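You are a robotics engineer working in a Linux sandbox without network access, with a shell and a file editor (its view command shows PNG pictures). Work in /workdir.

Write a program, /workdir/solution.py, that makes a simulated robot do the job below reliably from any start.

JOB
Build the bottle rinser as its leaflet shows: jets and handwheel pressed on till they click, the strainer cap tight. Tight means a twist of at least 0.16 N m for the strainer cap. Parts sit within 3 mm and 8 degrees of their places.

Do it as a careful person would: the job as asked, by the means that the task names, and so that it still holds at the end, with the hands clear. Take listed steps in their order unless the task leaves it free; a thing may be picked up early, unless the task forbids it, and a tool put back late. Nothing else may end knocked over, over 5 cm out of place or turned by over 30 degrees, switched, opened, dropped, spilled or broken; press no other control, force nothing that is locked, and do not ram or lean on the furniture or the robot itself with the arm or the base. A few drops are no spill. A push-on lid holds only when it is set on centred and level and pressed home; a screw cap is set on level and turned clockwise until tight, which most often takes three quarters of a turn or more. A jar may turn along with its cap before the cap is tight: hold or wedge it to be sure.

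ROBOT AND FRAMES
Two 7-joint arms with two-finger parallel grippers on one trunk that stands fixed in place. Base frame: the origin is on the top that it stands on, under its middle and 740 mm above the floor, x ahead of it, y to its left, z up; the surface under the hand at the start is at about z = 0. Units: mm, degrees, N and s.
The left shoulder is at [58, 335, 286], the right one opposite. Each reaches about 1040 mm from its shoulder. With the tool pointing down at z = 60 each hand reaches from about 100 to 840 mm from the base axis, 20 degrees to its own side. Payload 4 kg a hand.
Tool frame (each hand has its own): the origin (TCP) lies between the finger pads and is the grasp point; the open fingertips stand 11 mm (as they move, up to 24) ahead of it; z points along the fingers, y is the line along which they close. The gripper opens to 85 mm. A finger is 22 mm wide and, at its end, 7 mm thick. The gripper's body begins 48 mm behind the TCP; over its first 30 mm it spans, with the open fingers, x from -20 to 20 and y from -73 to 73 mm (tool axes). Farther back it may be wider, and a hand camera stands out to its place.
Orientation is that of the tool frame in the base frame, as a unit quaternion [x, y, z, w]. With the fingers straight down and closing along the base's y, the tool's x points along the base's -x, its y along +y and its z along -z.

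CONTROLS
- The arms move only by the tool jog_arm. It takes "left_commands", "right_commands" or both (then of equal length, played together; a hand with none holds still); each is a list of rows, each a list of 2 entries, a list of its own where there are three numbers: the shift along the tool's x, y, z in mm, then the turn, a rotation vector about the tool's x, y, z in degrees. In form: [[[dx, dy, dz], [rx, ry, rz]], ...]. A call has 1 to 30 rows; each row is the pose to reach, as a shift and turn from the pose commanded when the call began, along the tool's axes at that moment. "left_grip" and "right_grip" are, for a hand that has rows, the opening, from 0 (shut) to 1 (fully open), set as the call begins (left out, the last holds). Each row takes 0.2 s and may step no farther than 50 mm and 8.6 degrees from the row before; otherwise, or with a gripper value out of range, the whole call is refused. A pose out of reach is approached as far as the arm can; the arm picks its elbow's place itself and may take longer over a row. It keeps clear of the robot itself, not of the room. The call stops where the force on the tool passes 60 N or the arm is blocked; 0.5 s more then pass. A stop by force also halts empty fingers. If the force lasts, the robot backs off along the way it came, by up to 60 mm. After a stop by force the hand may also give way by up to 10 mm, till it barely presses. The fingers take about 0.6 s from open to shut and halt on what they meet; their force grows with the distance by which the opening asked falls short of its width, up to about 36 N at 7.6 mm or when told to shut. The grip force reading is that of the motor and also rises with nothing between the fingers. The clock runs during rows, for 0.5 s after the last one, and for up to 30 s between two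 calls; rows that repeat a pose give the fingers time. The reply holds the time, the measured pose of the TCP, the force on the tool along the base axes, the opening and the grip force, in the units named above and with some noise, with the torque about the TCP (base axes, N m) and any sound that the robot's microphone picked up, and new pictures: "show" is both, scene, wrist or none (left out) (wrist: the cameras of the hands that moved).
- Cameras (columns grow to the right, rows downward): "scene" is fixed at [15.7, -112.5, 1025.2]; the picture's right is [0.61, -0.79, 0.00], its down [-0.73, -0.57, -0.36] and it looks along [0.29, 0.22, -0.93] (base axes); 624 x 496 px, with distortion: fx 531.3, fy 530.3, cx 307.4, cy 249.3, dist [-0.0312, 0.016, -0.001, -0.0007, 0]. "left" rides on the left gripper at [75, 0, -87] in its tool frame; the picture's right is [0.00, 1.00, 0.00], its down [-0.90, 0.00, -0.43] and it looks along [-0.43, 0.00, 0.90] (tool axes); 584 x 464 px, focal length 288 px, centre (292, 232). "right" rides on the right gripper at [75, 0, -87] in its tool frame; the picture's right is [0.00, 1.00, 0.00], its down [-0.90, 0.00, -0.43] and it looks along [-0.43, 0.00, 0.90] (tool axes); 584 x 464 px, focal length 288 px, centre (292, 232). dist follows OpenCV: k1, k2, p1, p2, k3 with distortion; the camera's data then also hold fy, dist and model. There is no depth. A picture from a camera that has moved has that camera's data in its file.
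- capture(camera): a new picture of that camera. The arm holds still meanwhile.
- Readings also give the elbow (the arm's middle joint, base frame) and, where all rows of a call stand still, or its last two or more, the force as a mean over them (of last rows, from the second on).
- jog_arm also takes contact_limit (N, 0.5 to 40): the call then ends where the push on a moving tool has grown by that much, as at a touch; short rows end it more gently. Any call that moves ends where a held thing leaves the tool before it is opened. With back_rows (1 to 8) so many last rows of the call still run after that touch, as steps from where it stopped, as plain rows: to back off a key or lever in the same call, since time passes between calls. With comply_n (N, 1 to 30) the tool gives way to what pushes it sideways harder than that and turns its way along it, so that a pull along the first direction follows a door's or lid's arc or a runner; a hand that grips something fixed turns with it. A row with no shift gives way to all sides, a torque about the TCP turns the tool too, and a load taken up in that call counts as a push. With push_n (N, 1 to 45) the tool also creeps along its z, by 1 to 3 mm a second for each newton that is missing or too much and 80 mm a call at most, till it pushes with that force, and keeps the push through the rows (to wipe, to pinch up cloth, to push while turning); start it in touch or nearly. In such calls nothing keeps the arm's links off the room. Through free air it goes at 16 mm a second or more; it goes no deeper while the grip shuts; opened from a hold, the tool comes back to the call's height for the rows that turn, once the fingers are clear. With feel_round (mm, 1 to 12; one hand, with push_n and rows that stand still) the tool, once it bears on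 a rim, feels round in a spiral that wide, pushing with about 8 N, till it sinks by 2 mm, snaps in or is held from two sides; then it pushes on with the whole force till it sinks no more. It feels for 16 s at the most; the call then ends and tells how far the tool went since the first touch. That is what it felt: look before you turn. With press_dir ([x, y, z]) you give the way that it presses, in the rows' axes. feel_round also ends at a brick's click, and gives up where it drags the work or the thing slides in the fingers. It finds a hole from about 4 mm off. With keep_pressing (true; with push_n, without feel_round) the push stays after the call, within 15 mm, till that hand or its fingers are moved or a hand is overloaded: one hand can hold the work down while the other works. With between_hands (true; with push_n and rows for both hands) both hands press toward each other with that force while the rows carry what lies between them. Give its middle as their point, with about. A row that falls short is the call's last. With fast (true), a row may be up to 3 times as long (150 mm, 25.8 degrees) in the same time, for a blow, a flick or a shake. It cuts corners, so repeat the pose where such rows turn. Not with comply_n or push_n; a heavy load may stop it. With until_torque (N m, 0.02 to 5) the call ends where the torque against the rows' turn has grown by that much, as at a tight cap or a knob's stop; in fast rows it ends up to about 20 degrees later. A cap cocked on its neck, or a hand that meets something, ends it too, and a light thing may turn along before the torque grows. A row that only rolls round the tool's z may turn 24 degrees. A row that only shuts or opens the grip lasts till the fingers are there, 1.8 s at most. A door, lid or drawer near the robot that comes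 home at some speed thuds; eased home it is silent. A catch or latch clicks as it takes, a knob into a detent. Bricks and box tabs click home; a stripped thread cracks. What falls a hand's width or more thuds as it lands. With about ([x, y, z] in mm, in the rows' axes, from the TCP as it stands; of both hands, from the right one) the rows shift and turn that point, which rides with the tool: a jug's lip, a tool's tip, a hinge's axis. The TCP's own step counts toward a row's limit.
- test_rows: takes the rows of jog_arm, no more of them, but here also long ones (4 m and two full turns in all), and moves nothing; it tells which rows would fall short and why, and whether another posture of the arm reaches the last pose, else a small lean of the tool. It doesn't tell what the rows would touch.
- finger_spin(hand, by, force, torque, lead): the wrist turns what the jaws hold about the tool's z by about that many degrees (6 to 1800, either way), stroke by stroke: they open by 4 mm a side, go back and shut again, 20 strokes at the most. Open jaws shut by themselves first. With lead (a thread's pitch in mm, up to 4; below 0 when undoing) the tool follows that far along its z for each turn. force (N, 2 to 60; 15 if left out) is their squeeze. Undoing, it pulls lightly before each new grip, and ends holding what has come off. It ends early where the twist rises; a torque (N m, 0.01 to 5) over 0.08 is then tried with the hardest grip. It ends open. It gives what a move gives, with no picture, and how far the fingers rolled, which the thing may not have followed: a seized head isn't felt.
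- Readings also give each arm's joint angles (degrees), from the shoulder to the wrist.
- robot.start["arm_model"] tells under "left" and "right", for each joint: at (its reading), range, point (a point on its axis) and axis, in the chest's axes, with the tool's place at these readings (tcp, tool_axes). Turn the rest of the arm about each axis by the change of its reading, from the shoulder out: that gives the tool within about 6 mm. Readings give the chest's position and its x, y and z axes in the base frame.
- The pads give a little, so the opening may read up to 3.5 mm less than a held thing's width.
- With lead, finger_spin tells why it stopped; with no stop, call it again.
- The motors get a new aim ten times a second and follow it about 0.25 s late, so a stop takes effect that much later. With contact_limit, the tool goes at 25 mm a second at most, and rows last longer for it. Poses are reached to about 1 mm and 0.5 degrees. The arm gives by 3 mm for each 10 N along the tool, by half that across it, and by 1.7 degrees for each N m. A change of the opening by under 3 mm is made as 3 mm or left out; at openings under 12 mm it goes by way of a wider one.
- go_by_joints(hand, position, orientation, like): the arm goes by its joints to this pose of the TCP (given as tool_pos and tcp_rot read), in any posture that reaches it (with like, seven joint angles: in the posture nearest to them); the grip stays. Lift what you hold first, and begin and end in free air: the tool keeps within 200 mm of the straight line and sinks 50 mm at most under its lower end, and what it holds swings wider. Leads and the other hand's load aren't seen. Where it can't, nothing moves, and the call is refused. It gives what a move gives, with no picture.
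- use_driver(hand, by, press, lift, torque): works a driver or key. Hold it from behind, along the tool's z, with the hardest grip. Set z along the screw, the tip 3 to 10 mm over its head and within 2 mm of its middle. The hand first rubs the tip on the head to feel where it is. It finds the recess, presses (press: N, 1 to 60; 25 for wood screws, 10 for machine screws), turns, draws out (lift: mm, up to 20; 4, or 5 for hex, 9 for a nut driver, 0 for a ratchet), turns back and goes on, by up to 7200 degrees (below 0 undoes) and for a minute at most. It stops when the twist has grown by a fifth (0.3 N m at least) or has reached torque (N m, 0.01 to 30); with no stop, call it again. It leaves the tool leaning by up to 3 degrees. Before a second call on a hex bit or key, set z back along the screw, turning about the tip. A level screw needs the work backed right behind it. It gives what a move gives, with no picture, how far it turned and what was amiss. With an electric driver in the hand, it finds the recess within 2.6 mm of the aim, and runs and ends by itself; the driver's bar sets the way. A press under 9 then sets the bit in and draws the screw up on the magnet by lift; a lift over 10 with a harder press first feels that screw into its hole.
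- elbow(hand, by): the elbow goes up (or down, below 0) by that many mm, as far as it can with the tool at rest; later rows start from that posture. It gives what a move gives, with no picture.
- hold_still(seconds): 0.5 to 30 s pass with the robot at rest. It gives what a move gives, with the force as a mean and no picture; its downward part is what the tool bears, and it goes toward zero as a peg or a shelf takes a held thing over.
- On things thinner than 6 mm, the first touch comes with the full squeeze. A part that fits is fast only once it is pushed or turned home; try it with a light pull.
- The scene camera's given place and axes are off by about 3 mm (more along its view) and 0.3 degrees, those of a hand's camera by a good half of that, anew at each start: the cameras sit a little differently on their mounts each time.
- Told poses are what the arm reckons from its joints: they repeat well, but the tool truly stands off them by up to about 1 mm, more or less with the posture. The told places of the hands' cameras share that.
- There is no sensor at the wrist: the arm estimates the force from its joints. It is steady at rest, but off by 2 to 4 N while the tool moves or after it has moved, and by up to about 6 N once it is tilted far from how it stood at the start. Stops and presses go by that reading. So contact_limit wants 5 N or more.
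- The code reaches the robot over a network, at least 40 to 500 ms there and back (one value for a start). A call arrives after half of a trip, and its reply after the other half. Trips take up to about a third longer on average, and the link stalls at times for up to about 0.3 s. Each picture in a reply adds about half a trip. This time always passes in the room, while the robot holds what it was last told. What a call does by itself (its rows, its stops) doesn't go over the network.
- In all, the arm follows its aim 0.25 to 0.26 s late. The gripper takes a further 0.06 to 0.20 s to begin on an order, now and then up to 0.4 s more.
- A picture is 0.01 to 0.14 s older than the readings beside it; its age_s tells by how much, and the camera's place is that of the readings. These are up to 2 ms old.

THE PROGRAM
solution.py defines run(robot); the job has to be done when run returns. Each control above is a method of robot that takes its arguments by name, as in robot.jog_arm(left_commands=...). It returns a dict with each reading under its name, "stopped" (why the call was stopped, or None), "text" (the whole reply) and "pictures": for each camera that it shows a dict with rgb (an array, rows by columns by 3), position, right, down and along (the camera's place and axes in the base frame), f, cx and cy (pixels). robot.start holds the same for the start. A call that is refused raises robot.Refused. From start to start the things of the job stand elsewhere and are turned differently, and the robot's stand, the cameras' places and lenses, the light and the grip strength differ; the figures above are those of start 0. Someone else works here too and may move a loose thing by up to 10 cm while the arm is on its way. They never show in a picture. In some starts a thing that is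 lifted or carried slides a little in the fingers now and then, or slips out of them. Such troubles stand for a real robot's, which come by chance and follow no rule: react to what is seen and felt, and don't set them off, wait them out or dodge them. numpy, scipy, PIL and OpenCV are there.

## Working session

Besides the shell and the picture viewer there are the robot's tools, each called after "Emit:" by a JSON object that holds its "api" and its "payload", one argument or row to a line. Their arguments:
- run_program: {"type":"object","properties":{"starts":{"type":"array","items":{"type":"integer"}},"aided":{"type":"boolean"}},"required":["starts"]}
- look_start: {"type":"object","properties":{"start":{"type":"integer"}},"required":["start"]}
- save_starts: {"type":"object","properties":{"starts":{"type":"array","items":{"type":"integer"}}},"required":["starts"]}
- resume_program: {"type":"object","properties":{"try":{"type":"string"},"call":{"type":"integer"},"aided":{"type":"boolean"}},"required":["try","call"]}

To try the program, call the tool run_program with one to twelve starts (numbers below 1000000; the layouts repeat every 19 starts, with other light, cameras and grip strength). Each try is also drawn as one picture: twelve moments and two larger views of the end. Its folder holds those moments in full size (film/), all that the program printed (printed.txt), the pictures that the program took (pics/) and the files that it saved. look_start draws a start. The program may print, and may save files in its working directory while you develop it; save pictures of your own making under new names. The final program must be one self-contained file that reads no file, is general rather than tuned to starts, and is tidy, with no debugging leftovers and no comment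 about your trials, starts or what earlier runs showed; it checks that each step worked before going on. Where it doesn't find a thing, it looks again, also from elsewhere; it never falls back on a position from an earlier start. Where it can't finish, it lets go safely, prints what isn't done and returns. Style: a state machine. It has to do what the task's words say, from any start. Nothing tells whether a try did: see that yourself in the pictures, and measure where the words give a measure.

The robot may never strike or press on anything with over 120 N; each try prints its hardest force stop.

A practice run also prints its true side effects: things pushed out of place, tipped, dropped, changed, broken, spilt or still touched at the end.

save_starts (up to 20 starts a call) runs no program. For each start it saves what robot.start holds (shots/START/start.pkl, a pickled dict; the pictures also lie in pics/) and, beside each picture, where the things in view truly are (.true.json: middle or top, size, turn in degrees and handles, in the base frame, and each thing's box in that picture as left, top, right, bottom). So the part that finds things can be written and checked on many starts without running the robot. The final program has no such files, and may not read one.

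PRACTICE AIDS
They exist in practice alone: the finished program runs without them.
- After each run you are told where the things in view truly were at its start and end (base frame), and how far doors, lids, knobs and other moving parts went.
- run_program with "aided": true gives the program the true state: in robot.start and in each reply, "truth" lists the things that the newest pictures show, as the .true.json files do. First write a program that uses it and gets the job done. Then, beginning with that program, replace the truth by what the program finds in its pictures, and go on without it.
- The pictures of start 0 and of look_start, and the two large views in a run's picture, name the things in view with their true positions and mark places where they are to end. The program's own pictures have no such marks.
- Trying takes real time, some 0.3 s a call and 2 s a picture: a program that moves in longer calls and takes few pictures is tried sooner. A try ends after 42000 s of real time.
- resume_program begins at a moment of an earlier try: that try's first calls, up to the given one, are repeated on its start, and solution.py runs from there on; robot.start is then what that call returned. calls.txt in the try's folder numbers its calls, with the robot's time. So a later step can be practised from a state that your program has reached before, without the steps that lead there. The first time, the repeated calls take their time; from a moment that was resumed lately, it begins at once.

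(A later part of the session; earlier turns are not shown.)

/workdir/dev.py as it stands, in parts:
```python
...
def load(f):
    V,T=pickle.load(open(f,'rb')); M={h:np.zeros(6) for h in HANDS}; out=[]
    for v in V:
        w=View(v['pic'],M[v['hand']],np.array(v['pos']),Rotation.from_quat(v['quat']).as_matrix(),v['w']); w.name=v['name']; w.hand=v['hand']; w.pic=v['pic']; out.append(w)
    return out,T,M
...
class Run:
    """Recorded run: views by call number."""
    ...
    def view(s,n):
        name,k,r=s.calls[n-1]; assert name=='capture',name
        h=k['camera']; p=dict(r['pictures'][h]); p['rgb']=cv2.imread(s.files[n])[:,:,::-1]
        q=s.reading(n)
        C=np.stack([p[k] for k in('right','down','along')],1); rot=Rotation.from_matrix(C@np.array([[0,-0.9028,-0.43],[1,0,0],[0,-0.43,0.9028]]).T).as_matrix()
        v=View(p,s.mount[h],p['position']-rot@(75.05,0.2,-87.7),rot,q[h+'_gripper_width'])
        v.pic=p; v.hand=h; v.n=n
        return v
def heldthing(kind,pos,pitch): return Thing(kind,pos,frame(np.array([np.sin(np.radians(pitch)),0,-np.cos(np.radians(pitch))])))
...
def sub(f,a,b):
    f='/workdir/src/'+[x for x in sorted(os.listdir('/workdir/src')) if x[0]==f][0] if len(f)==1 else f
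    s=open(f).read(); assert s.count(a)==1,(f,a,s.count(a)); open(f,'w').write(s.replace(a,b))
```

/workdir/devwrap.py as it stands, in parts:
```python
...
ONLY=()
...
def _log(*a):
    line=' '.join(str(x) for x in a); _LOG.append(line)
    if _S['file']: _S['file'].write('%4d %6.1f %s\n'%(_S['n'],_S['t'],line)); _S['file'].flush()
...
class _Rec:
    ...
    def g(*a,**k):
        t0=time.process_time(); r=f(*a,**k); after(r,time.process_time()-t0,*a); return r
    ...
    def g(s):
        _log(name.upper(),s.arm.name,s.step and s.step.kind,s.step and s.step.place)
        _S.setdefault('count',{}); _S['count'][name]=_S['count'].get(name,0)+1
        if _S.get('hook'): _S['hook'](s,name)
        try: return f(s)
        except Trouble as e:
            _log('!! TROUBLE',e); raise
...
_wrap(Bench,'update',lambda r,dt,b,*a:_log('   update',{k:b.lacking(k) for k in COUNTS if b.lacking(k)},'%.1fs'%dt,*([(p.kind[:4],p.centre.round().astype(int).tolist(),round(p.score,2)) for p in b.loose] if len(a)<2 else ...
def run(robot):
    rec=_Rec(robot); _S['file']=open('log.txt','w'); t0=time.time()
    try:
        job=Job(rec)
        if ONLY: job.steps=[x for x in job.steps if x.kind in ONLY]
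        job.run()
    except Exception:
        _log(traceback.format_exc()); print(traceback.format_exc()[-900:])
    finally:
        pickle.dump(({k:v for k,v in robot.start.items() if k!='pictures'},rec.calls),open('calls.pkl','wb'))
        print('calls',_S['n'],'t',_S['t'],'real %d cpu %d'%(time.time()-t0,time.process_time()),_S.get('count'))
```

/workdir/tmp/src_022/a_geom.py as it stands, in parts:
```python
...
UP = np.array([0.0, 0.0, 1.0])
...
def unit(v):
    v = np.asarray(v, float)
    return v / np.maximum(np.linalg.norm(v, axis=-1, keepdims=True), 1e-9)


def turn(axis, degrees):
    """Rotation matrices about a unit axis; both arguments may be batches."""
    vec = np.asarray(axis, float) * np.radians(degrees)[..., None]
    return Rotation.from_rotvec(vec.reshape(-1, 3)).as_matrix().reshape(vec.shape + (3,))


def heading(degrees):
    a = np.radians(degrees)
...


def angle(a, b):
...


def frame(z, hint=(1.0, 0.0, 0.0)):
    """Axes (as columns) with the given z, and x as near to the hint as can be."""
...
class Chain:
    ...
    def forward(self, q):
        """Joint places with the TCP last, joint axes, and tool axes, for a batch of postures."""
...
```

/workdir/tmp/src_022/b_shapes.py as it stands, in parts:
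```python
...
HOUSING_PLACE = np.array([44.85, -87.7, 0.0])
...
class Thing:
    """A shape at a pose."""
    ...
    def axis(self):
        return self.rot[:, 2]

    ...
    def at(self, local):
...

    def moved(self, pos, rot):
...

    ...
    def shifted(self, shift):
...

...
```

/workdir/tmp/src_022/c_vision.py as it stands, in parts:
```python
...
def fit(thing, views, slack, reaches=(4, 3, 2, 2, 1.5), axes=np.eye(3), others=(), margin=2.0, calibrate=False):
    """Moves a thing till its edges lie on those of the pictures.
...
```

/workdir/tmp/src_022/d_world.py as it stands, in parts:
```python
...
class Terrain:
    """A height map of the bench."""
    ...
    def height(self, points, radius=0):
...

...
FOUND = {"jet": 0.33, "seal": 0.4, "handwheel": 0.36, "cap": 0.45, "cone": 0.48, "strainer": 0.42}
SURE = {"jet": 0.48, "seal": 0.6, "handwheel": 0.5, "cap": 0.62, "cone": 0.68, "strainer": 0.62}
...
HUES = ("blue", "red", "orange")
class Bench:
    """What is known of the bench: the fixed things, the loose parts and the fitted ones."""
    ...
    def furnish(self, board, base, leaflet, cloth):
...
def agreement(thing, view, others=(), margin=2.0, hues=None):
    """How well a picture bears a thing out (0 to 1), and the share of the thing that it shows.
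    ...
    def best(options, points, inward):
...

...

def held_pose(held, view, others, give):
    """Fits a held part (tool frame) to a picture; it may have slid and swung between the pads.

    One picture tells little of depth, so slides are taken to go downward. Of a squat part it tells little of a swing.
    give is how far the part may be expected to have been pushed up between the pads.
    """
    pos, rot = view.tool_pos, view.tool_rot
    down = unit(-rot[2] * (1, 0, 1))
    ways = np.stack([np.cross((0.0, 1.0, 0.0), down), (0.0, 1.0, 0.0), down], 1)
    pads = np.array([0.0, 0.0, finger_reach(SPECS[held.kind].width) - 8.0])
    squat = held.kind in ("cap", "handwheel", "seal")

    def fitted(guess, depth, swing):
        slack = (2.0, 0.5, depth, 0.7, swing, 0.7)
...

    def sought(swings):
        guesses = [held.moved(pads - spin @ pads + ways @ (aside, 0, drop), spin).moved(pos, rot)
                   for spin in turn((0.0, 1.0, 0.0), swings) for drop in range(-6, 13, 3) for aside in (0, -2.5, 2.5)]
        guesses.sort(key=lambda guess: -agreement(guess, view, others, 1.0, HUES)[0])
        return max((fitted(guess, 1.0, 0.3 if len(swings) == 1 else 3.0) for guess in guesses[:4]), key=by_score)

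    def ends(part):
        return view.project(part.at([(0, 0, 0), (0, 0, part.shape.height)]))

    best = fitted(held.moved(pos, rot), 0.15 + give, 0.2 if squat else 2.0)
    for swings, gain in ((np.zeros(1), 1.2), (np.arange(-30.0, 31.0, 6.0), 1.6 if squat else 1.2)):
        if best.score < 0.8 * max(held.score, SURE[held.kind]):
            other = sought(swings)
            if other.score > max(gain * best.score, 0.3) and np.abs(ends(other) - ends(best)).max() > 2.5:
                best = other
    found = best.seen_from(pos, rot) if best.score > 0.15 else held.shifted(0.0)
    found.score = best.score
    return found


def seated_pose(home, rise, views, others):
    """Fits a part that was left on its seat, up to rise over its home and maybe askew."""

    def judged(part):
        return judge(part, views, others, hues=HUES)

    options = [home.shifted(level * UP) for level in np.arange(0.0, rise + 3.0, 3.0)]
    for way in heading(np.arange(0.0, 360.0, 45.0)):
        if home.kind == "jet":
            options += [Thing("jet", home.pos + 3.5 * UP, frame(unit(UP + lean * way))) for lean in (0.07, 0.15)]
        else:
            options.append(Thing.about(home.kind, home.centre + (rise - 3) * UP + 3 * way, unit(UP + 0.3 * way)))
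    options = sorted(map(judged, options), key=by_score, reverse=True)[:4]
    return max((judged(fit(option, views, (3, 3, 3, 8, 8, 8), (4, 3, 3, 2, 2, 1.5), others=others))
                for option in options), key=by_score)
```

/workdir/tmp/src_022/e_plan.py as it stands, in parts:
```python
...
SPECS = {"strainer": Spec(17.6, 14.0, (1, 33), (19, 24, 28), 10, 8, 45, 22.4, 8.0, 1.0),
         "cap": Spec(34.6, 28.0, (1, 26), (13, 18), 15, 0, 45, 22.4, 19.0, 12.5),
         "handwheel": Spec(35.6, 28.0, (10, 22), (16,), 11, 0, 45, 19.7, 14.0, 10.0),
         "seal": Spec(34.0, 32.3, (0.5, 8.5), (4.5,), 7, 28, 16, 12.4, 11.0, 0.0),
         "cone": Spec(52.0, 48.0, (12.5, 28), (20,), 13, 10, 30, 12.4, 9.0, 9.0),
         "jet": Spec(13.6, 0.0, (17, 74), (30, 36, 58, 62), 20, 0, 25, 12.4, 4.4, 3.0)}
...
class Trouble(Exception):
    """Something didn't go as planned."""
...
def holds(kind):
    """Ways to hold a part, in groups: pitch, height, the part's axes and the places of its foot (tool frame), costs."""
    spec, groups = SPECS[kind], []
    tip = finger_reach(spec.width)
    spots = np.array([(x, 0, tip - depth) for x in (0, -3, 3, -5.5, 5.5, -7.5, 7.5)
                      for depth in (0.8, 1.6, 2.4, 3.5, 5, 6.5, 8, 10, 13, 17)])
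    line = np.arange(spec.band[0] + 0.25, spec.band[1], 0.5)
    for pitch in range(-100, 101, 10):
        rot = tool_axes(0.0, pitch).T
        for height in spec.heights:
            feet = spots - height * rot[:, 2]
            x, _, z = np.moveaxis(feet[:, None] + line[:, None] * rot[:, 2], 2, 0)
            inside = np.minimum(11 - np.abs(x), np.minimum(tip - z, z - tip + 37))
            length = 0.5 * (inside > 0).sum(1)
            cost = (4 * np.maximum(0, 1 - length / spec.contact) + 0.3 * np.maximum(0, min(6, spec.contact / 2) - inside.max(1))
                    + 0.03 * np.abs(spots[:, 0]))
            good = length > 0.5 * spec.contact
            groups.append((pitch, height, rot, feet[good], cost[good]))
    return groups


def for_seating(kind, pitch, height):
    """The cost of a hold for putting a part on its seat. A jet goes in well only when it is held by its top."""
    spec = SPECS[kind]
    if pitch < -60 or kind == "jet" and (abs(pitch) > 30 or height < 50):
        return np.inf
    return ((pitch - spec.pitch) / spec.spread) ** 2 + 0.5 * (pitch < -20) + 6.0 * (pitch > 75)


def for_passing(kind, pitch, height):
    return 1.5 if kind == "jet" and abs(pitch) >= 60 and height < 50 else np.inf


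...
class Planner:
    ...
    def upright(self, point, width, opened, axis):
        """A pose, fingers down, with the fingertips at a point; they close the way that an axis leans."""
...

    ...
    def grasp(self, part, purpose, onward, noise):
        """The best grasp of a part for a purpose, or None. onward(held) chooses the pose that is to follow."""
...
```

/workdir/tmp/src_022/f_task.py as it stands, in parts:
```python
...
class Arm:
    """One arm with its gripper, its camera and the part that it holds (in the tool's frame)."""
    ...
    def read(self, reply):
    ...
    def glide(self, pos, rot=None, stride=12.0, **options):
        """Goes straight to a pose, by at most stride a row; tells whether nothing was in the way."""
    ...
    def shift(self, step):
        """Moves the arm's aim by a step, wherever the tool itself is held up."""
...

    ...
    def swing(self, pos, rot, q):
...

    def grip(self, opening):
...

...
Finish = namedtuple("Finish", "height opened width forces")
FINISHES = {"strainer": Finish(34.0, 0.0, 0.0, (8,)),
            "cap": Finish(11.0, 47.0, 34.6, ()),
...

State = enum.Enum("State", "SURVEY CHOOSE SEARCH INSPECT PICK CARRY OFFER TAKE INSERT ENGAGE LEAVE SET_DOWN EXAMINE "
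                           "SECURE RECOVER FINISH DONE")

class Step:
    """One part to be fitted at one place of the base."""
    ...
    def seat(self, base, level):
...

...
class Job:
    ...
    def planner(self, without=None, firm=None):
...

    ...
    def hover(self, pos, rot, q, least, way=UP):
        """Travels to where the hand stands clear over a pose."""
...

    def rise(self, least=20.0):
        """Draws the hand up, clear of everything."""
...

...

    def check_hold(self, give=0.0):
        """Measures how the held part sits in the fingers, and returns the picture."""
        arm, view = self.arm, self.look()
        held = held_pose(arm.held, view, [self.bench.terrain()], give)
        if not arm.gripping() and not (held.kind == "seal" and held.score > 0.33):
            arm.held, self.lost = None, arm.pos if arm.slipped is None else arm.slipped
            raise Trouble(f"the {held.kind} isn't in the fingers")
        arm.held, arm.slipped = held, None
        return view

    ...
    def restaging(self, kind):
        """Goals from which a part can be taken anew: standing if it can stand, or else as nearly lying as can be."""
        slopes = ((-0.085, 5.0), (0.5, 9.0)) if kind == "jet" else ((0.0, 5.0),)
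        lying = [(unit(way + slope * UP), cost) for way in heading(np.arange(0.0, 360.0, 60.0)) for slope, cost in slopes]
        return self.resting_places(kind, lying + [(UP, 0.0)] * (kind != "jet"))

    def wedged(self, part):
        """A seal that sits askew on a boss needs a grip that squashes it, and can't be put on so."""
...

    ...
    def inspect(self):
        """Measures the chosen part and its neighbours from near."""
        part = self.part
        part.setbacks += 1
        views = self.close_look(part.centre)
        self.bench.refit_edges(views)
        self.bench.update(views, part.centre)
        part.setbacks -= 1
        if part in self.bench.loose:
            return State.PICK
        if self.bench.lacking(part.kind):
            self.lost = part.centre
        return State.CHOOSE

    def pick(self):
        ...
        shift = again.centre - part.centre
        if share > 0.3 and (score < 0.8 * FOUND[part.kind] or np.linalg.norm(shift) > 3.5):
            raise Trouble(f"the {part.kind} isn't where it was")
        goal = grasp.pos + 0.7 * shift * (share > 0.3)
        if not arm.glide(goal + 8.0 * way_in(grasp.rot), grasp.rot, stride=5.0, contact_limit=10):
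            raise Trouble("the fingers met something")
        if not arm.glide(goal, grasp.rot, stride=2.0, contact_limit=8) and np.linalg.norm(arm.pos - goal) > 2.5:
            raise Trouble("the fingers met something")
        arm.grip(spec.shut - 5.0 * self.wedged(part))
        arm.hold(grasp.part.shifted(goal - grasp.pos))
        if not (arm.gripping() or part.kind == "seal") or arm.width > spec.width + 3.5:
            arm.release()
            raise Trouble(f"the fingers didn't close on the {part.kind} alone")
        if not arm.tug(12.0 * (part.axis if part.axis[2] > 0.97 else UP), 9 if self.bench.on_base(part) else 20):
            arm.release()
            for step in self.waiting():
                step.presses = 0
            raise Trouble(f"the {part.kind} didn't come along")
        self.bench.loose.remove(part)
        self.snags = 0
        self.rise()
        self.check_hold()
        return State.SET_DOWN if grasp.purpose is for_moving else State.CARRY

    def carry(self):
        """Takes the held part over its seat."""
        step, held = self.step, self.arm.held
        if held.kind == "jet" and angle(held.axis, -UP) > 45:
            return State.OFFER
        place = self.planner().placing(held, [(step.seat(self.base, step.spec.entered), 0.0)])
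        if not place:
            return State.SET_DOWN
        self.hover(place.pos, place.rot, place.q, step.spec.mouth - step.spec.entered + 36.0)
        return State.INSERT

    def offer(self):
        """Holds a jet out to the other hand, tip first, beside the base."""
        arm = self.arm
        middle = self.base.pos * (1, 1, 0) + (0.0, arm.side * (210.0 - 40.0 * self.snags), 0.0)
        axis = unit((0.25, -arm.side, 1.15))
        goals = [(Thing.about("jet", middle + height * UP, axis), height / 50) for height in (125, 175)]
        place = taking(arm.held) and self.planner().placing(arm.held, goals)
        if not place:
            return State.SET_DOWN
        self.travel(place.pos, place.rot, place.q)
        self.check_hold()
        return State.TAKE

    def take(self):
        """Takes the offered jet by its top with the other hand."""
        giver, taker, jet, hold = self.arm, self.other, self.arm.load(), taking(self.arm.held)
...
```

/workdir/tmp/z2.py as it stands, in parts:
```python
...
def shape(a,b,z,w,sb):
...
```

```bash
cd /workdir && grep -n "check_hold(" src/*.py | grep -v "check_hold()" ; python3 - <<'EOF'
from dev import sub
sub('d','''def held_pose(held, view, others, give):
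    """Fits a held part (tool frame) to a picture; it may have slid and swung between the pads.

    One picture tells little of depth, so slides are taken to go downward. Of a squat part it tells little of a swing.
    give is how far the part may be expected to have been pushed up between the pads.
    """''','''def held_pose(held, view, others, unsettled):
    """Fits a held part (tool frame) to a picture; it may have slid between the pads.

    One picture tells little of depth, so slides are taken to go downward. A wide swing is plain to see only on a jet;
    on other parts it is sought only if they are unsettled, that is, just picked up from a slant.
    """''')
sub('d','''    best = fitted(held.moved(pos, rot), 0.15 + give, 0.2 if squat else 2.0)
    for swings, gain in ((np.zeros(1), 1.2), (np.arange(-30.0, 31.0, 6.0), 1.6 if squat else 1.2)):
        if best.score < 0.8 * max(held.score, SURE[held.kind]):
            other = sought(swings)
            if other.score > max(gain * best.score, 0.3) and np.abs(ends(other) - ends(best)).max() > 2.5:
''','''    best, searches = fitted(held.moved(pos, rot), 0.15, 0.2 if squat else 2.0), [(np.zeros(1), 1.2, 0.3)]
    if unsettled or held.kind == "jet":
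        searches.append((np.arange(-30.0, 31.0, 6.0), 1.6 if squat else 1.2, 0.85 * SURE[held.kind]))
    for swings, gain, least in searches:
        if best.score < 0.8 * max(held.score, SURE[held.kind]):
            other = sought(swings)
            if other.score > max(gain * best.score, least) and np.abs(ends(other) - ends(best)).max() > 2.5:
''')
sub('d','''    options = [home.shifted(level * UP) for level in np.arange(0.0, rise + 3.0, 3.0)]
    for way in heading(np.arange(0.0, 360.0, 45.0)):
        if home.kind == "jet":
            options += [Thing("jet", home.pos + 3.5 * UP, frame(unit(UP + lean * way))) for lean in (0.07, 0.15)]
''','''    upright = [home.shifted(level * UP) for level in np.arange(0.0, rise + 3.0, 3.0)]
    options = list(upright)
    for way in heading(np.arange(0.0, 360.0, 45.0)):
        if home.kind in ("jet", "strainer"):
            options += [Thing(part.kind, part.pos, frame(unit(UP + lean * way)))
                        for part in upright[1:] for lean in (0.07, 0.14)]
''')
sub('d','key=by_score, reverse=True)[:4]\n    return max((judged','key=by_score, reverse=True)[:6]\n    return max((judged')
sub('f','''    def check_hold(self, give=0.0):''','''    def check_hold(self, unsettled=False):''')
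sub('f','[self.bench.terrain()], give)','[self.bench.terrain()], unsettled)')
sub('f','''        self.rise()
        self.check_hold()
        return State.SET_DOWN if grasp.purpose is for_moving else State.CARRY
''','''        self.rise()
        planned = arm.held.axis
        self.check_hold(unsettled=abs(part.axis[2]) < 0.99)
        known = arm.held.score > FOUND[part.kind] and (part.kind == "jet" or angle(planned, arm.held.axis) < 10)
        return State.CARRY if grasp.purpose is not for_moving and (known or part.setbacks > 3) else State.SET_DOWN

    def nudge(self):
        """Rolls or drags a part that can't be gripped toward more room, with the shut fingertips on its top."""
        arm, part = self.arm, self.part
        skin, terrain = part.at(part.shape.skin[::5]), self.bench.terrain(part)
        ways = heading(np.arange(0.0, 360.0, 22.5) + 7.0 * part.setbacks)

        def hindrance(way):
            ahead = [terrain.height(skin + reach * way, radius) - skin[:, 2] for reach, radius in ((9, 0), (18, 0), (18, 14))]
            return np.maximum(ahead, 0).mean(1) @ (6, 3, 1)

        way = min(ways, key=hindrance)
        top = skin[skin[:, 2] > skin[:, 2].max() - 0.7].mean(0)
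        pose = self.planner(part).upright(top - 6.0 * way, 0.0, 0.0, np.cross(UP, way))
        if not pose:
            raise Trouble(f"no way to get at the {part.kind}")
        arm.grip(0.0)
        self.hover(pose.pos, pose.rot, pose.q, 20.0)
        arm.glide(pose.pos + 7.0 * UP, pose.rot, stride=5.0, contact_limit=8)
        arm.glide(pose.pos - 5.0 * UP, stride=2.0, contact_limit=6)
        arm.glide(arm.pos + 28.0 * way - 1.0 * UP, stride=3.0, contact_limit=9)
        part.pos = part.pos + 14.0 * way
        self.rise()
        return State.CHOOSE
''')
sub('f','''        part.setbacks += 1
        if not grasp:
            raise Trouble(f"no grasp for the {part.kind}")
''','''        part.setbacks += 1
        if not grasp or part.setbacks % 5 == 0:
            return State.NUDGE if part.setbacks > 1 else State.CHOOSE
''')
sub('f','''        arm.grip(spec.shut - 5.0 * self.wedged(part))
''','''        shut = spec.shut - 5.0 * self.wedged(part)
        arm.grip(shut)
        if arm.width < shut - 3:
            # The fingertips have caught on the ground.
            arm.grip(grasp.opening)
            arm.shift(1.5 * UP)
            arm.grip(shut)
''')
sub('f','''"SURVEY CHOOSE SEARCH INSPECT PICK CARRY OFFER TAKE INSERT ENGAGE LEAVE SET_DOWN EXAMINE "
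                           "SECURE RECOVER FINISH DONE")''','''"SURVEY CHOOSE SEARCH INSPECT PICK NUDGE CARRY OFFER TAKE INSERT ENGAGE LEAVE SET_DOWN "
                           "EXAMINE SECURE RECOVER FINISH DONE")''')
sub('f','Finish(34.0, 0.0, 0.0, (8,))','Finish(34.0, 0.0, 0.0, (8, 10))')
sub('e','for pitch in range(-100, 101, 10):','for pitch in range(-170, 181, 10):')
sub('e','if pitch < -60 or kind == "jet"','if not -60 <= pitch <= 100 or kind == "jet"')
sub('e','and abs(pitch) >= 60 and height','and 60 <= abs(pitch) <= 100 and height')
sub('f','''        slopes = ((-0.085, 5.0), (0.5, 9.0)) if kind == "jet" else ((0.0, 5.0),)''','''        slopes = ((-0.085, 5.0), (0.5, 9.0)) if kind == "jet" else ((0.0, 5.0), (0.6, 4.0))''')
EOF
./mk; cat > tmp/t1.py <<'EOF'
from dev import *
R=Run('023_start1918')
V=[R.view(78),R.view(80)]
base=Thing('base',np.array([328.2,-0.2,37.4]),np.eye(3)); base=fit(base,V,(3,3,1.5,.15,.15,1),(5,4,3,2,2,1.5))
st=Step('strainer',HOUSING_PLACE); home=st.seat(base,1.0)
B=Bench([np.array([58,335,286.]),np.array([58,-335,286.])]); B.furnish(Thing('board',np.array([347,0,12.]),np.eye(3)),base,Thing('leaflet',np.array([530,0,0.]),np.eye(3)),np.zeros(Terrain.CELLS,bool))
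import time;t=time.time()
p=seated_pose(home,21.4,V,[B.terrain()]); print(p.pos-home.pos,angle(p.axis,UP),p.score,p.centre,time.time()-t)
v=R.view(101); h=heldthing('strainer',np.array([-4.3,0,47.]),10.); h.score=0
for u in (False,True):
    f=held_pose(h,v,[B.terrain()],u); print(f.pos,np.degrees(np.arctan2(f.axis[0],-f.axis[2])),f.score)
EOF
python3 - < tmp/t1.py
```

```text
src/f_task.py:361:    def check_hold(self, give=0.0):
2219 solution.py
[-1.13 -0.26  9.78] 6.986553318089315 0.8029201724568238 [372.76 -87.81  66.24] 0.2745325565338135
[-2.32 -0.16 46.92] 8.4549565580048 0.3872487877745776
[-18.59  -0.08  40.95] 38.87804009431213 0.531132225279938
```

```bash
cd /workdir && python3 - <<'EOF'
from dev import sub
sub('d','''    def sought(swings):
        guesses = [held.moved(pads - spin @ pads + ways @ (aside, 0, drop), spin).moved(pos, rot)
                   for spin in turn((0.0, 1.0, 0.0), swings) for drop in range(-6, 13, 3) for aside in (0, -2.5, 2.5)]
        guesses.sort(key=lambda guess: -agreement(guess, view, others, 1.0, HUES)[0])
        return max((fitted(guess, 1.0, 0.3 if len(swings) == 1 else 3.0) for guess in guesses[:4]), key=by_score)
''','''    def sought(spin, count, swing):
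        guesses = [held.moved(pads - spin @ pads + ways @ (aside, 0, drop), spin).moved(pos, rot)
                   for drop in range(-6, 13, 3) for aside in (0, -2.5, 2.5)]
        guesses.sort(key=lambda guess: -agreement(guess, view, others, 1.0, HUES)[0])
        return [fitted(guess, 1.0, swing) for guess in guesses[:count]]
''')
sub('d','''    best, searches = fitted(held.moved(pos, rot), 0.15, 0.2 if squat else 2.0), [(np.zeros(1), 1.2, 0.3)]
    if unsettled or held.kind == "jet":
        searches.append((np.arange(-30.0, 31.0, 6.0), 1.6 if squat else 1.2, 0.85 * SURE[held.kind]))
    for swings, gain, least in searches:
        if best.score < 0.8 * max(held.score, SURE[held.kind]):
            other = sought(swings)
            if other.score > max(gain * best.score, least) and np.abs(ends(other) - ends(best)).max() > 2.5:
                best = other
''','''    def better(options, gain, least):
        other = max(options, key=by_score)
        apart = np.abs(ends(other) - ends(best)).max() > 2.5
        return other if apart and other.score > max(gain * best.score, least) else best

    best, usual = fitted(held.moved(pos, rot), 0.15, 0.2 if squat else 2.0), 0.8 * max(held.score, SURE[held.kind])
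    if best.score < usual:
        best = better(sought(np.eye(3), 4, 0.3), 1.2, 0.3)
    if best.score < usual and (unsettled or held.kind == "jet"):
        spins = turn((0.0, 1.0, 0.0), np.arange(-30.0, 31.0, 6.0))
        best = better([part for spin in spins for part in sought(spin, 2, 3.0)], 1.6 if squat else 1.2, SURE[held.kind])
''')
EOF
./mk; python3 - < tmp/t1.py; python3 - <<'EOF'
import re
s=open('/workdir/devwrap.py').read()
s=s.replace("ONLY=()\n","ONLY=()\nDROP=0.0\n")
s=s.replace("def run(robot):","""_swing=Arm.swing; _hold=Arm.hold
def _fuzz_hold(s,part):
    _hold(s,part); g=_S['rng']; s.drop_in=g.integers(1,3) if g.random()<DROP else 0
def _fuzz_swing(s,pos,rot,q):
    if s.held and getattr(s,'drop_in',0):
        s.drop_in-=1
        if not s.drop_in:
            u=_S['rng'].uniform(0.25,1.0); qq=s.q+u*(q-s.q); P,_,A=s.chain.forward(qq)
            _swing(s,P[0,7],A[0],qq); _log('!! FUZZ DROP',s.held.kind,s.load().centre)
            s.grip(s.width+8); s.grip(SPECS[s.held.kind].shut); s.slipped=s.pos
            raise Trouble('fuzz drop of '+s.held.kind)
    _swing(s,pos,rot,q)
if DROP: Arm.swing=_fuzz_swing; Arm.hold=_fuzz_hold
def run(robot):
    _S['rng']=np.random.default_rng(int(abs(robot.start['left_tool_pos'][0]*1000+robot.start['pictures']['scene']['position'][0]*777)))""")
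open('/workdir/devwrap.py','w').write(s)
EOF
sed -i "s/^ONLY=()/ONLY=('handwheel',)/" devwrap.py; ./mk; grep -n "^ *151 \|^ *150 " runs/023_start1900/calls.txt
```

```text
2222 solution.py
[-1.13 -0.26  9.78] 6.986553318089315 0.8029201724568238 [372.76 -87.81  66.24] 0.27625250816345215
[-2.32 -0.16 46.92] 8.4549565580048 0.3872487877745776
[-2.32 -0.16 46.92] 8.4549565580048 0.3872487877745776
2237 solution.py
150:150 425.4 s go_by_joints
151:151 425.5 s capture
```

```bash
cd /workdir && python3 - <<'EOF'
s=open('/workdir/devwrap.py').read()
s=s.replace("DROP=0.0\n","DROP=0.0\nPRE=('strainer','cap')\n")
s=s.replace("        if ONLY: job.steps=[x for x in job.steps if x.kind in ONLY]\n","""        if ONLY: job.steps=[x for x in job.steps if x.kind in ONLY+PRE]
        for x in job.steps:
            if x.kind in PRE: x.done=True; job.bench.fitted[x]=Thing(x.kind,np.array([330.,0,40]),np.eye(3))
""")
open('/workdir/devwrap.py','w').write(s)
EOF
./mk
```

```text
2240 solution.py
```

Emit:
{"api": "resume_program", "payload": {
  "try": "023_start1900",
  "call": 164,
  "aided": true
}}

```text
start 1900: the program crashed; ended at 438 s after 0 calls; force stops 0; side effects: none; picture: runs/024_start1900/film.png
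truly, at the start (base frame, mm): cup seal middle [249.0, 340.0, 17.0], turned 168.0 degrees; neck cone middle [199.0, 167.0, 20.0], turned -79.0 degrees; cup seal middle [332.0, 367.0, 5.0], turned -138.0 degrees; neck cone middle [345.0, 173.0, 26.0], turned -90.0 degrees; cup seal middle [142.0, 293.0, 5.0], turned 113.0 degrees; neck cone middle [439.0, 308.0, 26.0], turned 118.0 degrees; cup seal middle [357.0, -162.0, 17.0], turned -90.0 degrees; neck cone middle [439.0, 185.0, 26.0], turned -19.0 degrees; mesh strainer middle [299.0, -308.0, 29.0], turned 37.0 degrees; spray jet middle [514.0, 30.0, 10.0], turned -159.0 degrees; spray jet middle [445.0, -182.0, 57.0], turned -90.0 degrees; spray jet middle [395.0, -311.0, 22.0], turned -128.0 degrees; spray jet middle [342.0, -307.0, 22.0], turned 46.0 degrees; strainer cap middle [398.0, -231.0, 26.0], turned -105.0 degrees; valve handwheel middle [236.0, -160.0, 23.0], turned -74.0 degrees; rinser leaflet middle [631.0, 13.0, 133.0], turned -90.0 degrees
truly, at the end (base frame, mm): cup seal middle [249.0, 340.0, 17.0], turned 168.0 degrees; neck cone middle [199.0, 167.0, 20.0], turned -79.0 degrees; cup seal middle [332.0, 367.0, 5.0], turned -138.0 degrees; neck cone middle [345.0, 173.0, 26.0], turned -90.0 degrees; cup seal middle [142.0, 293.0, 5.0], turned 113.0 degrees; neck cone middle [439.0, 308.0, 26.0], turned 118.0 degrees; cup seal middle [357.0, -162.0, 17.0], turned -90.0 degrees; neck cone middle [439.0, 185.0, 26.0], turned -19.0 degrees; spray jet middle [514.0, 30.0, 10.0], turned -159.0 degrees; spray jet middle [445.0, -182.0, 57.0], turned -90.0 degrees; strainer cap middle [372.0, -88.0, 64.0], turned -163.0 degrees; valve handwheel middle [266.0, -40.0, 49.0], turned 30.0 degrees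; rinser base middle [338.0, 0.0, 36.0], turned -90.0 degrees; yellow parts board middle [347.0, 0.0, 14.0], turned -90.0 degrees; blue work t-shirt middle [355.0, 568.0, 44.0], its own corners (two of the hem, then the upper outer ends) [[449.0, 577.0, 5.0], [344.0, 548.0, 2.0], [435.0, 697.0, 12.0], [424.0, 508.0, 1.0]], the middle of its top edge [244.0, 600.0, 5.0], 12% lying open; rinser leaflet middle [631.0, 13.0, 133.0], turned -90.0 degrees
Traceback (most recent call last):
  File "solution.py", line 2228, in run
    _S['rng']=np.random.default_rng(int(abs(robot.start['left_tool_pos'][0]*1000+robot.start['pictures']['scene']['position'][0]*777)))
                                                                                 ~~~~~~~~~~~~~~~~~~~~~~~^^^^^^^^^
KeyError: 'scene'
```

```bash
cd /workdir && sed -i "s/+robot.start\['pictures'\]\['scene'\]\['position'\]\[0\]\*777/+robot.start['right_tool_pos'][1]*77700/" devwrap.py && ./mk
```

```text
2240 solution.py
```

Emit:
{"api": "resume_program", "payload": {
  "try": "023_start1900",
  "call": 164,
  "aided": true
}}

```text
start 1900: the program ran to its end; ended at 833 s after 183 calls; force stops 0; side effects: none; picture: runs/025_start1900/film.png
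truly, at the start (base frame, mm): cup seal middle [249.0, 340.0, 17.0], turned 168.0 degrees; neck cone middle [199.0, 167.0, 20.0], turned -79.0 degrees; cup seal middle [332.0, 367.0, 5.0], turned -138.0 degrees; neck cone middle [345.0, 173.0, 26.0], turned -90.0 degrees; cup seal middle [142.0, 293.0, 5.0], turned 113.0 degrees; neck cone middle [439.0, 308.0, 26.0], turned 118.0 degrees; cup seal middle [357.0, -162.0, 17.0], turned -90.0 degrees; neck cone middle [439.0, 185.0, 26.0], turned -19.0 degrees; mesh strainer middle [299.0, -308.0, 29.0], turned 37.0 degrees; spray jet middle [514.0, 30.0, 10.0], turned -159.0 degrees; spray jet middle [445.0, -182.0, 57.0], turned -90.0 degrees; spray jet middle [395.0, -311.0, 22.0], turned -128.0 degrees; spray jet middle [342.0, -307.0, 22.0], turned 46.0 degrees; strainer cap middle [398.0, -231.0, 26.0], turned -105.0 degrees; valve handwheel middle [236.0, -160.0, 23.0], turned -74.0 degrees; rinser leaflet middle [631.0, 13.0, 133.0], turned -90.0 degrees
truly, at the end (base frame, mm): cup seal middle [249.0, 340.0, 17.0], turned 168.0 degrees; neck cone middle [199.0, 167.0, 20.0], turned -79.0 degrees; cup seal middle [332.0, 367.0, 5.0], turned -138.0 degrees; neck cone middle [345.0, 173.0, 26.0], turned -90.0 degrees; cup seal middle [142.0, 293.0, 5.0], turned 113.0 degrees; neck cone middle [439.0, 308.0, 26.0], turned 118.0 degrees; cup seal middle [357.0, -162.0, 17.0], turned -90.0 degrees; neck cone middle [439.0, 185.0, 26.0], turned -19.0 degrees; spray jet middle [514.0, 30.0, 10.0], turned -159.0 degrees; spray jet middle [445.0, -182.0, 57.0], turned -90.0 degrees; spray jet middle [383.0, -304.0, 22.0], turned 149.0 degrees; spray jet middle [335.0, -300.0, 22.0], turned 129.0 degrees; strainer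 cap middle [372.0, -88.0, 64.0], turned -163.0 degrees; valve handwheel middle [285.0, -88.0, 59.0], turned -85.0 degrees; blue work t-shirt middle [355.0, 568.0, 44.0], its own corners (two of the hem, then the upper outer ends) [[449.0, 577.0, 5.0], [344.0, 548.0, 2.0], [435.0, 697.0, 12.0], [424.0, 508.0, 1.0]], the middle of its top edge [244.0, 600.0, 5.0], 12% lying open
set_down: stopped (right hand): the held thing left the tool; the commanded pose is now the measured one
recover: the handwheel isn't in the fingers
set_down: stopped (right hand): the held thing left the tool; the commanded pose is now the measured one
recover: the handwheel isn't in the fingers
the rinser is built
calls 183 t 832.6 real 509 cpu 81 {'survey': 1, 'choose': 8, 'inspect': 5, 'pick': 5, 'set_down': 4, 'recover': 4, 'search': 2, 'carry': 1, 'insert': 1, 'engage': 1, 'leave': 1, 'examine': 1, 'finish': 1}
```

```bash
cd /workdir; B=1 W=190 ./lg 025_start1900 52 200 | grep -v "update\|SEARCH\|PICK" | head -60
```

```text
52 calibrated 5 [ 1.1 -1.8 -0.4] [-0.19, 0.13, -0.04] [327.1 -1.7 38.2]
57 part [266.1 -40.2 48.5] 0.67 err [ 0.1 -0.2 -0.5] tilt 178/180 setbacks 0 | grasp ('9.4', 'movi', 53.6, 'lean 37', '[2.8 0. 9.4]') 7.2s
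66 held [ 2.4 -0.3 9.8] pitch -140.1 d [-0.5 -0.3 -0.4] 0.1 score 0.52 err [ 0.3 1.2 -0.4] tilt 178/180 0.0s
66 SET_DOWN right handwheel [-42.9 -87.7]
68 go_ r [295.3, -165.8, 158.9] F [-1.0, -0.2, 0.4] w 28.0 ['stopped: LEFT
68 !! TROUBLE stopped: LEFT
71 held [ 2.4 -0.3 9.8] pitch -140.1 d [0. 0. 0.] 0.0 score 0.00 err [ 33.3 -7.1 139.3] tilt 149/180 0.1s
71 !! TROUBLE the handwheel isn't in the fingers
84 part [ 254.5 -162.1 22.9] 0.64 err [ 0.5 0.9 -0.1] tilt 176/180 setbacks 0 | grasp ('8.8', 'movi', 53.6, 'lean 36', '[-2.8 -0. 8.6]') 10.3s
94 held [-2.8 -0.2 9.1] pitch 140.0 d [ 0.1 -0.2 -0.1] 0.0 score 0.48 err [-0.6 1.7 0.1] tilt 176/180 0.0s
94 SET_DOWN right handwheel [-42.9 -87.7]
97 held [-2.5 -0.2 9.6] pitch 140.0 d [0.4 0. 0.5] 0.0 score 0.67 err [-0.4 0.3 -0.8] tilt 90/93 0.0s
99 jog r {cl6} [274.1, -428.4, 25.5] F [-1.2, -0.4, 1.4] w 35.6 ['row 6: touch
105 part [ 259. -430.2 6. ] 0.51 err [ -0. -3.2 -12. ] tilt 90/90 setbacks 1 | grasp ('7.3', 'movi', 53.6, 'lean 19', '[-20.5 -0. 15.3]') 1.6s
114 held [-22.1 -0.3 14.1] pitch 110.0 d [-2.3 -0.3 -0.9] 0.2 score 0.62 err [ 3.3 0.8 -12. ] tilt 90/90 0.0s
114 SET_DOWN right handwheel [-42.9 -87.7]
116 go_ r [263.3, -429.3, 108.0] F [-1.1, -0.3, 0.4] w 28.0 ['stopped: LEFT
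116 !! TROUBLE stopped: LEFT
119 held [-22.1 -0.3 14.1] pitch 110.0 d [0. 0. 0.] 0.0 score 0.00 err [-153. -56.6 95.8] tilt 69/180 0.1s
119 !! TROUBLE the handwheel isn't in the fingers
132 part [ 413.4 -372. 11.7] 0.67 err [0.4 1. 0.7] tilt 177/180 setbacks 0 | grasp ('9.4', 'movi', 53.6, 'lean 41', '[-2.8 0. 9.4]') 5.7s
142 held [-3. -0.1 10. ] pitch 139.9 d [-0.4 -0.1 0.4] 0.1 score 0.56 err [0.9 0.3 1.4] tilt 177/180 0.0s
142 SET_DOWN right handwheel [-42.9 -87.7]
145 held [-2.8 -0.1 10.3] pitch 139.9 d [0.2 0. 0.3] 0.0 score 0.59 err [0.3 0.7 0.3] tilt 90/89 0.0s
147 jog r {cl6} [353.0, -413.3, 26.7] F [-1.3, 0.7, 2.6] w 36.0 ['row 6: touch
154 part [ 342.3 -427.7 18.4] 0.70 err [0.3 0.3 0.4] tilt 90/90 setbacks 1 | grasp ('3.9', 'seat', 53.6, 'lean 39', '[-12.3 0. 30. ]') 1.2s
164 held [-13.5 0.2 31.3] pitch 50.0 d [-1.6 0.2 1.2] 0.1 score 0.53 err [1. 1.6 0.9] tilt 90/90 0.0s
165 REFUSED go_by_joints it found no way there; nothing moved
167 INSERT right handwheel [-42.9 -87.7]
168 held [-13.4 0.3 31.3] pitch 50.0 d [0. 0.1 0. ] 0.1 score 0.45 err [ 0.7 0.8 -1.2] tilt 0/1 0.0s
170 held [-13.1 0.5 31.7] pitch 50.0 d [0.3 0.2 0.4] 0.0 score 0.51 err [-0.1 1.2 -1.6] tilt 0/0 0.0s
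172 ENGAGE right handwheel [-42.9 -87.7]
175 jog r {'push_n': 38} [298.6, -95.3, 61.2] F [4.1, 6.4, 37.7] w 35.1 ['heard: snap']
176 LEAVE right handwheel [-42.9 -87.7]
178 EXAMINE right handwheel [-42.9 -87.7]
182 seated [ 0.7 -0.3 1. ] tilt 1.1 score 0.76 err [0. 0.4 0.9] tilt 1/0 0.1s
182 FINISH right handwheel [-42.9 -87.7]
```

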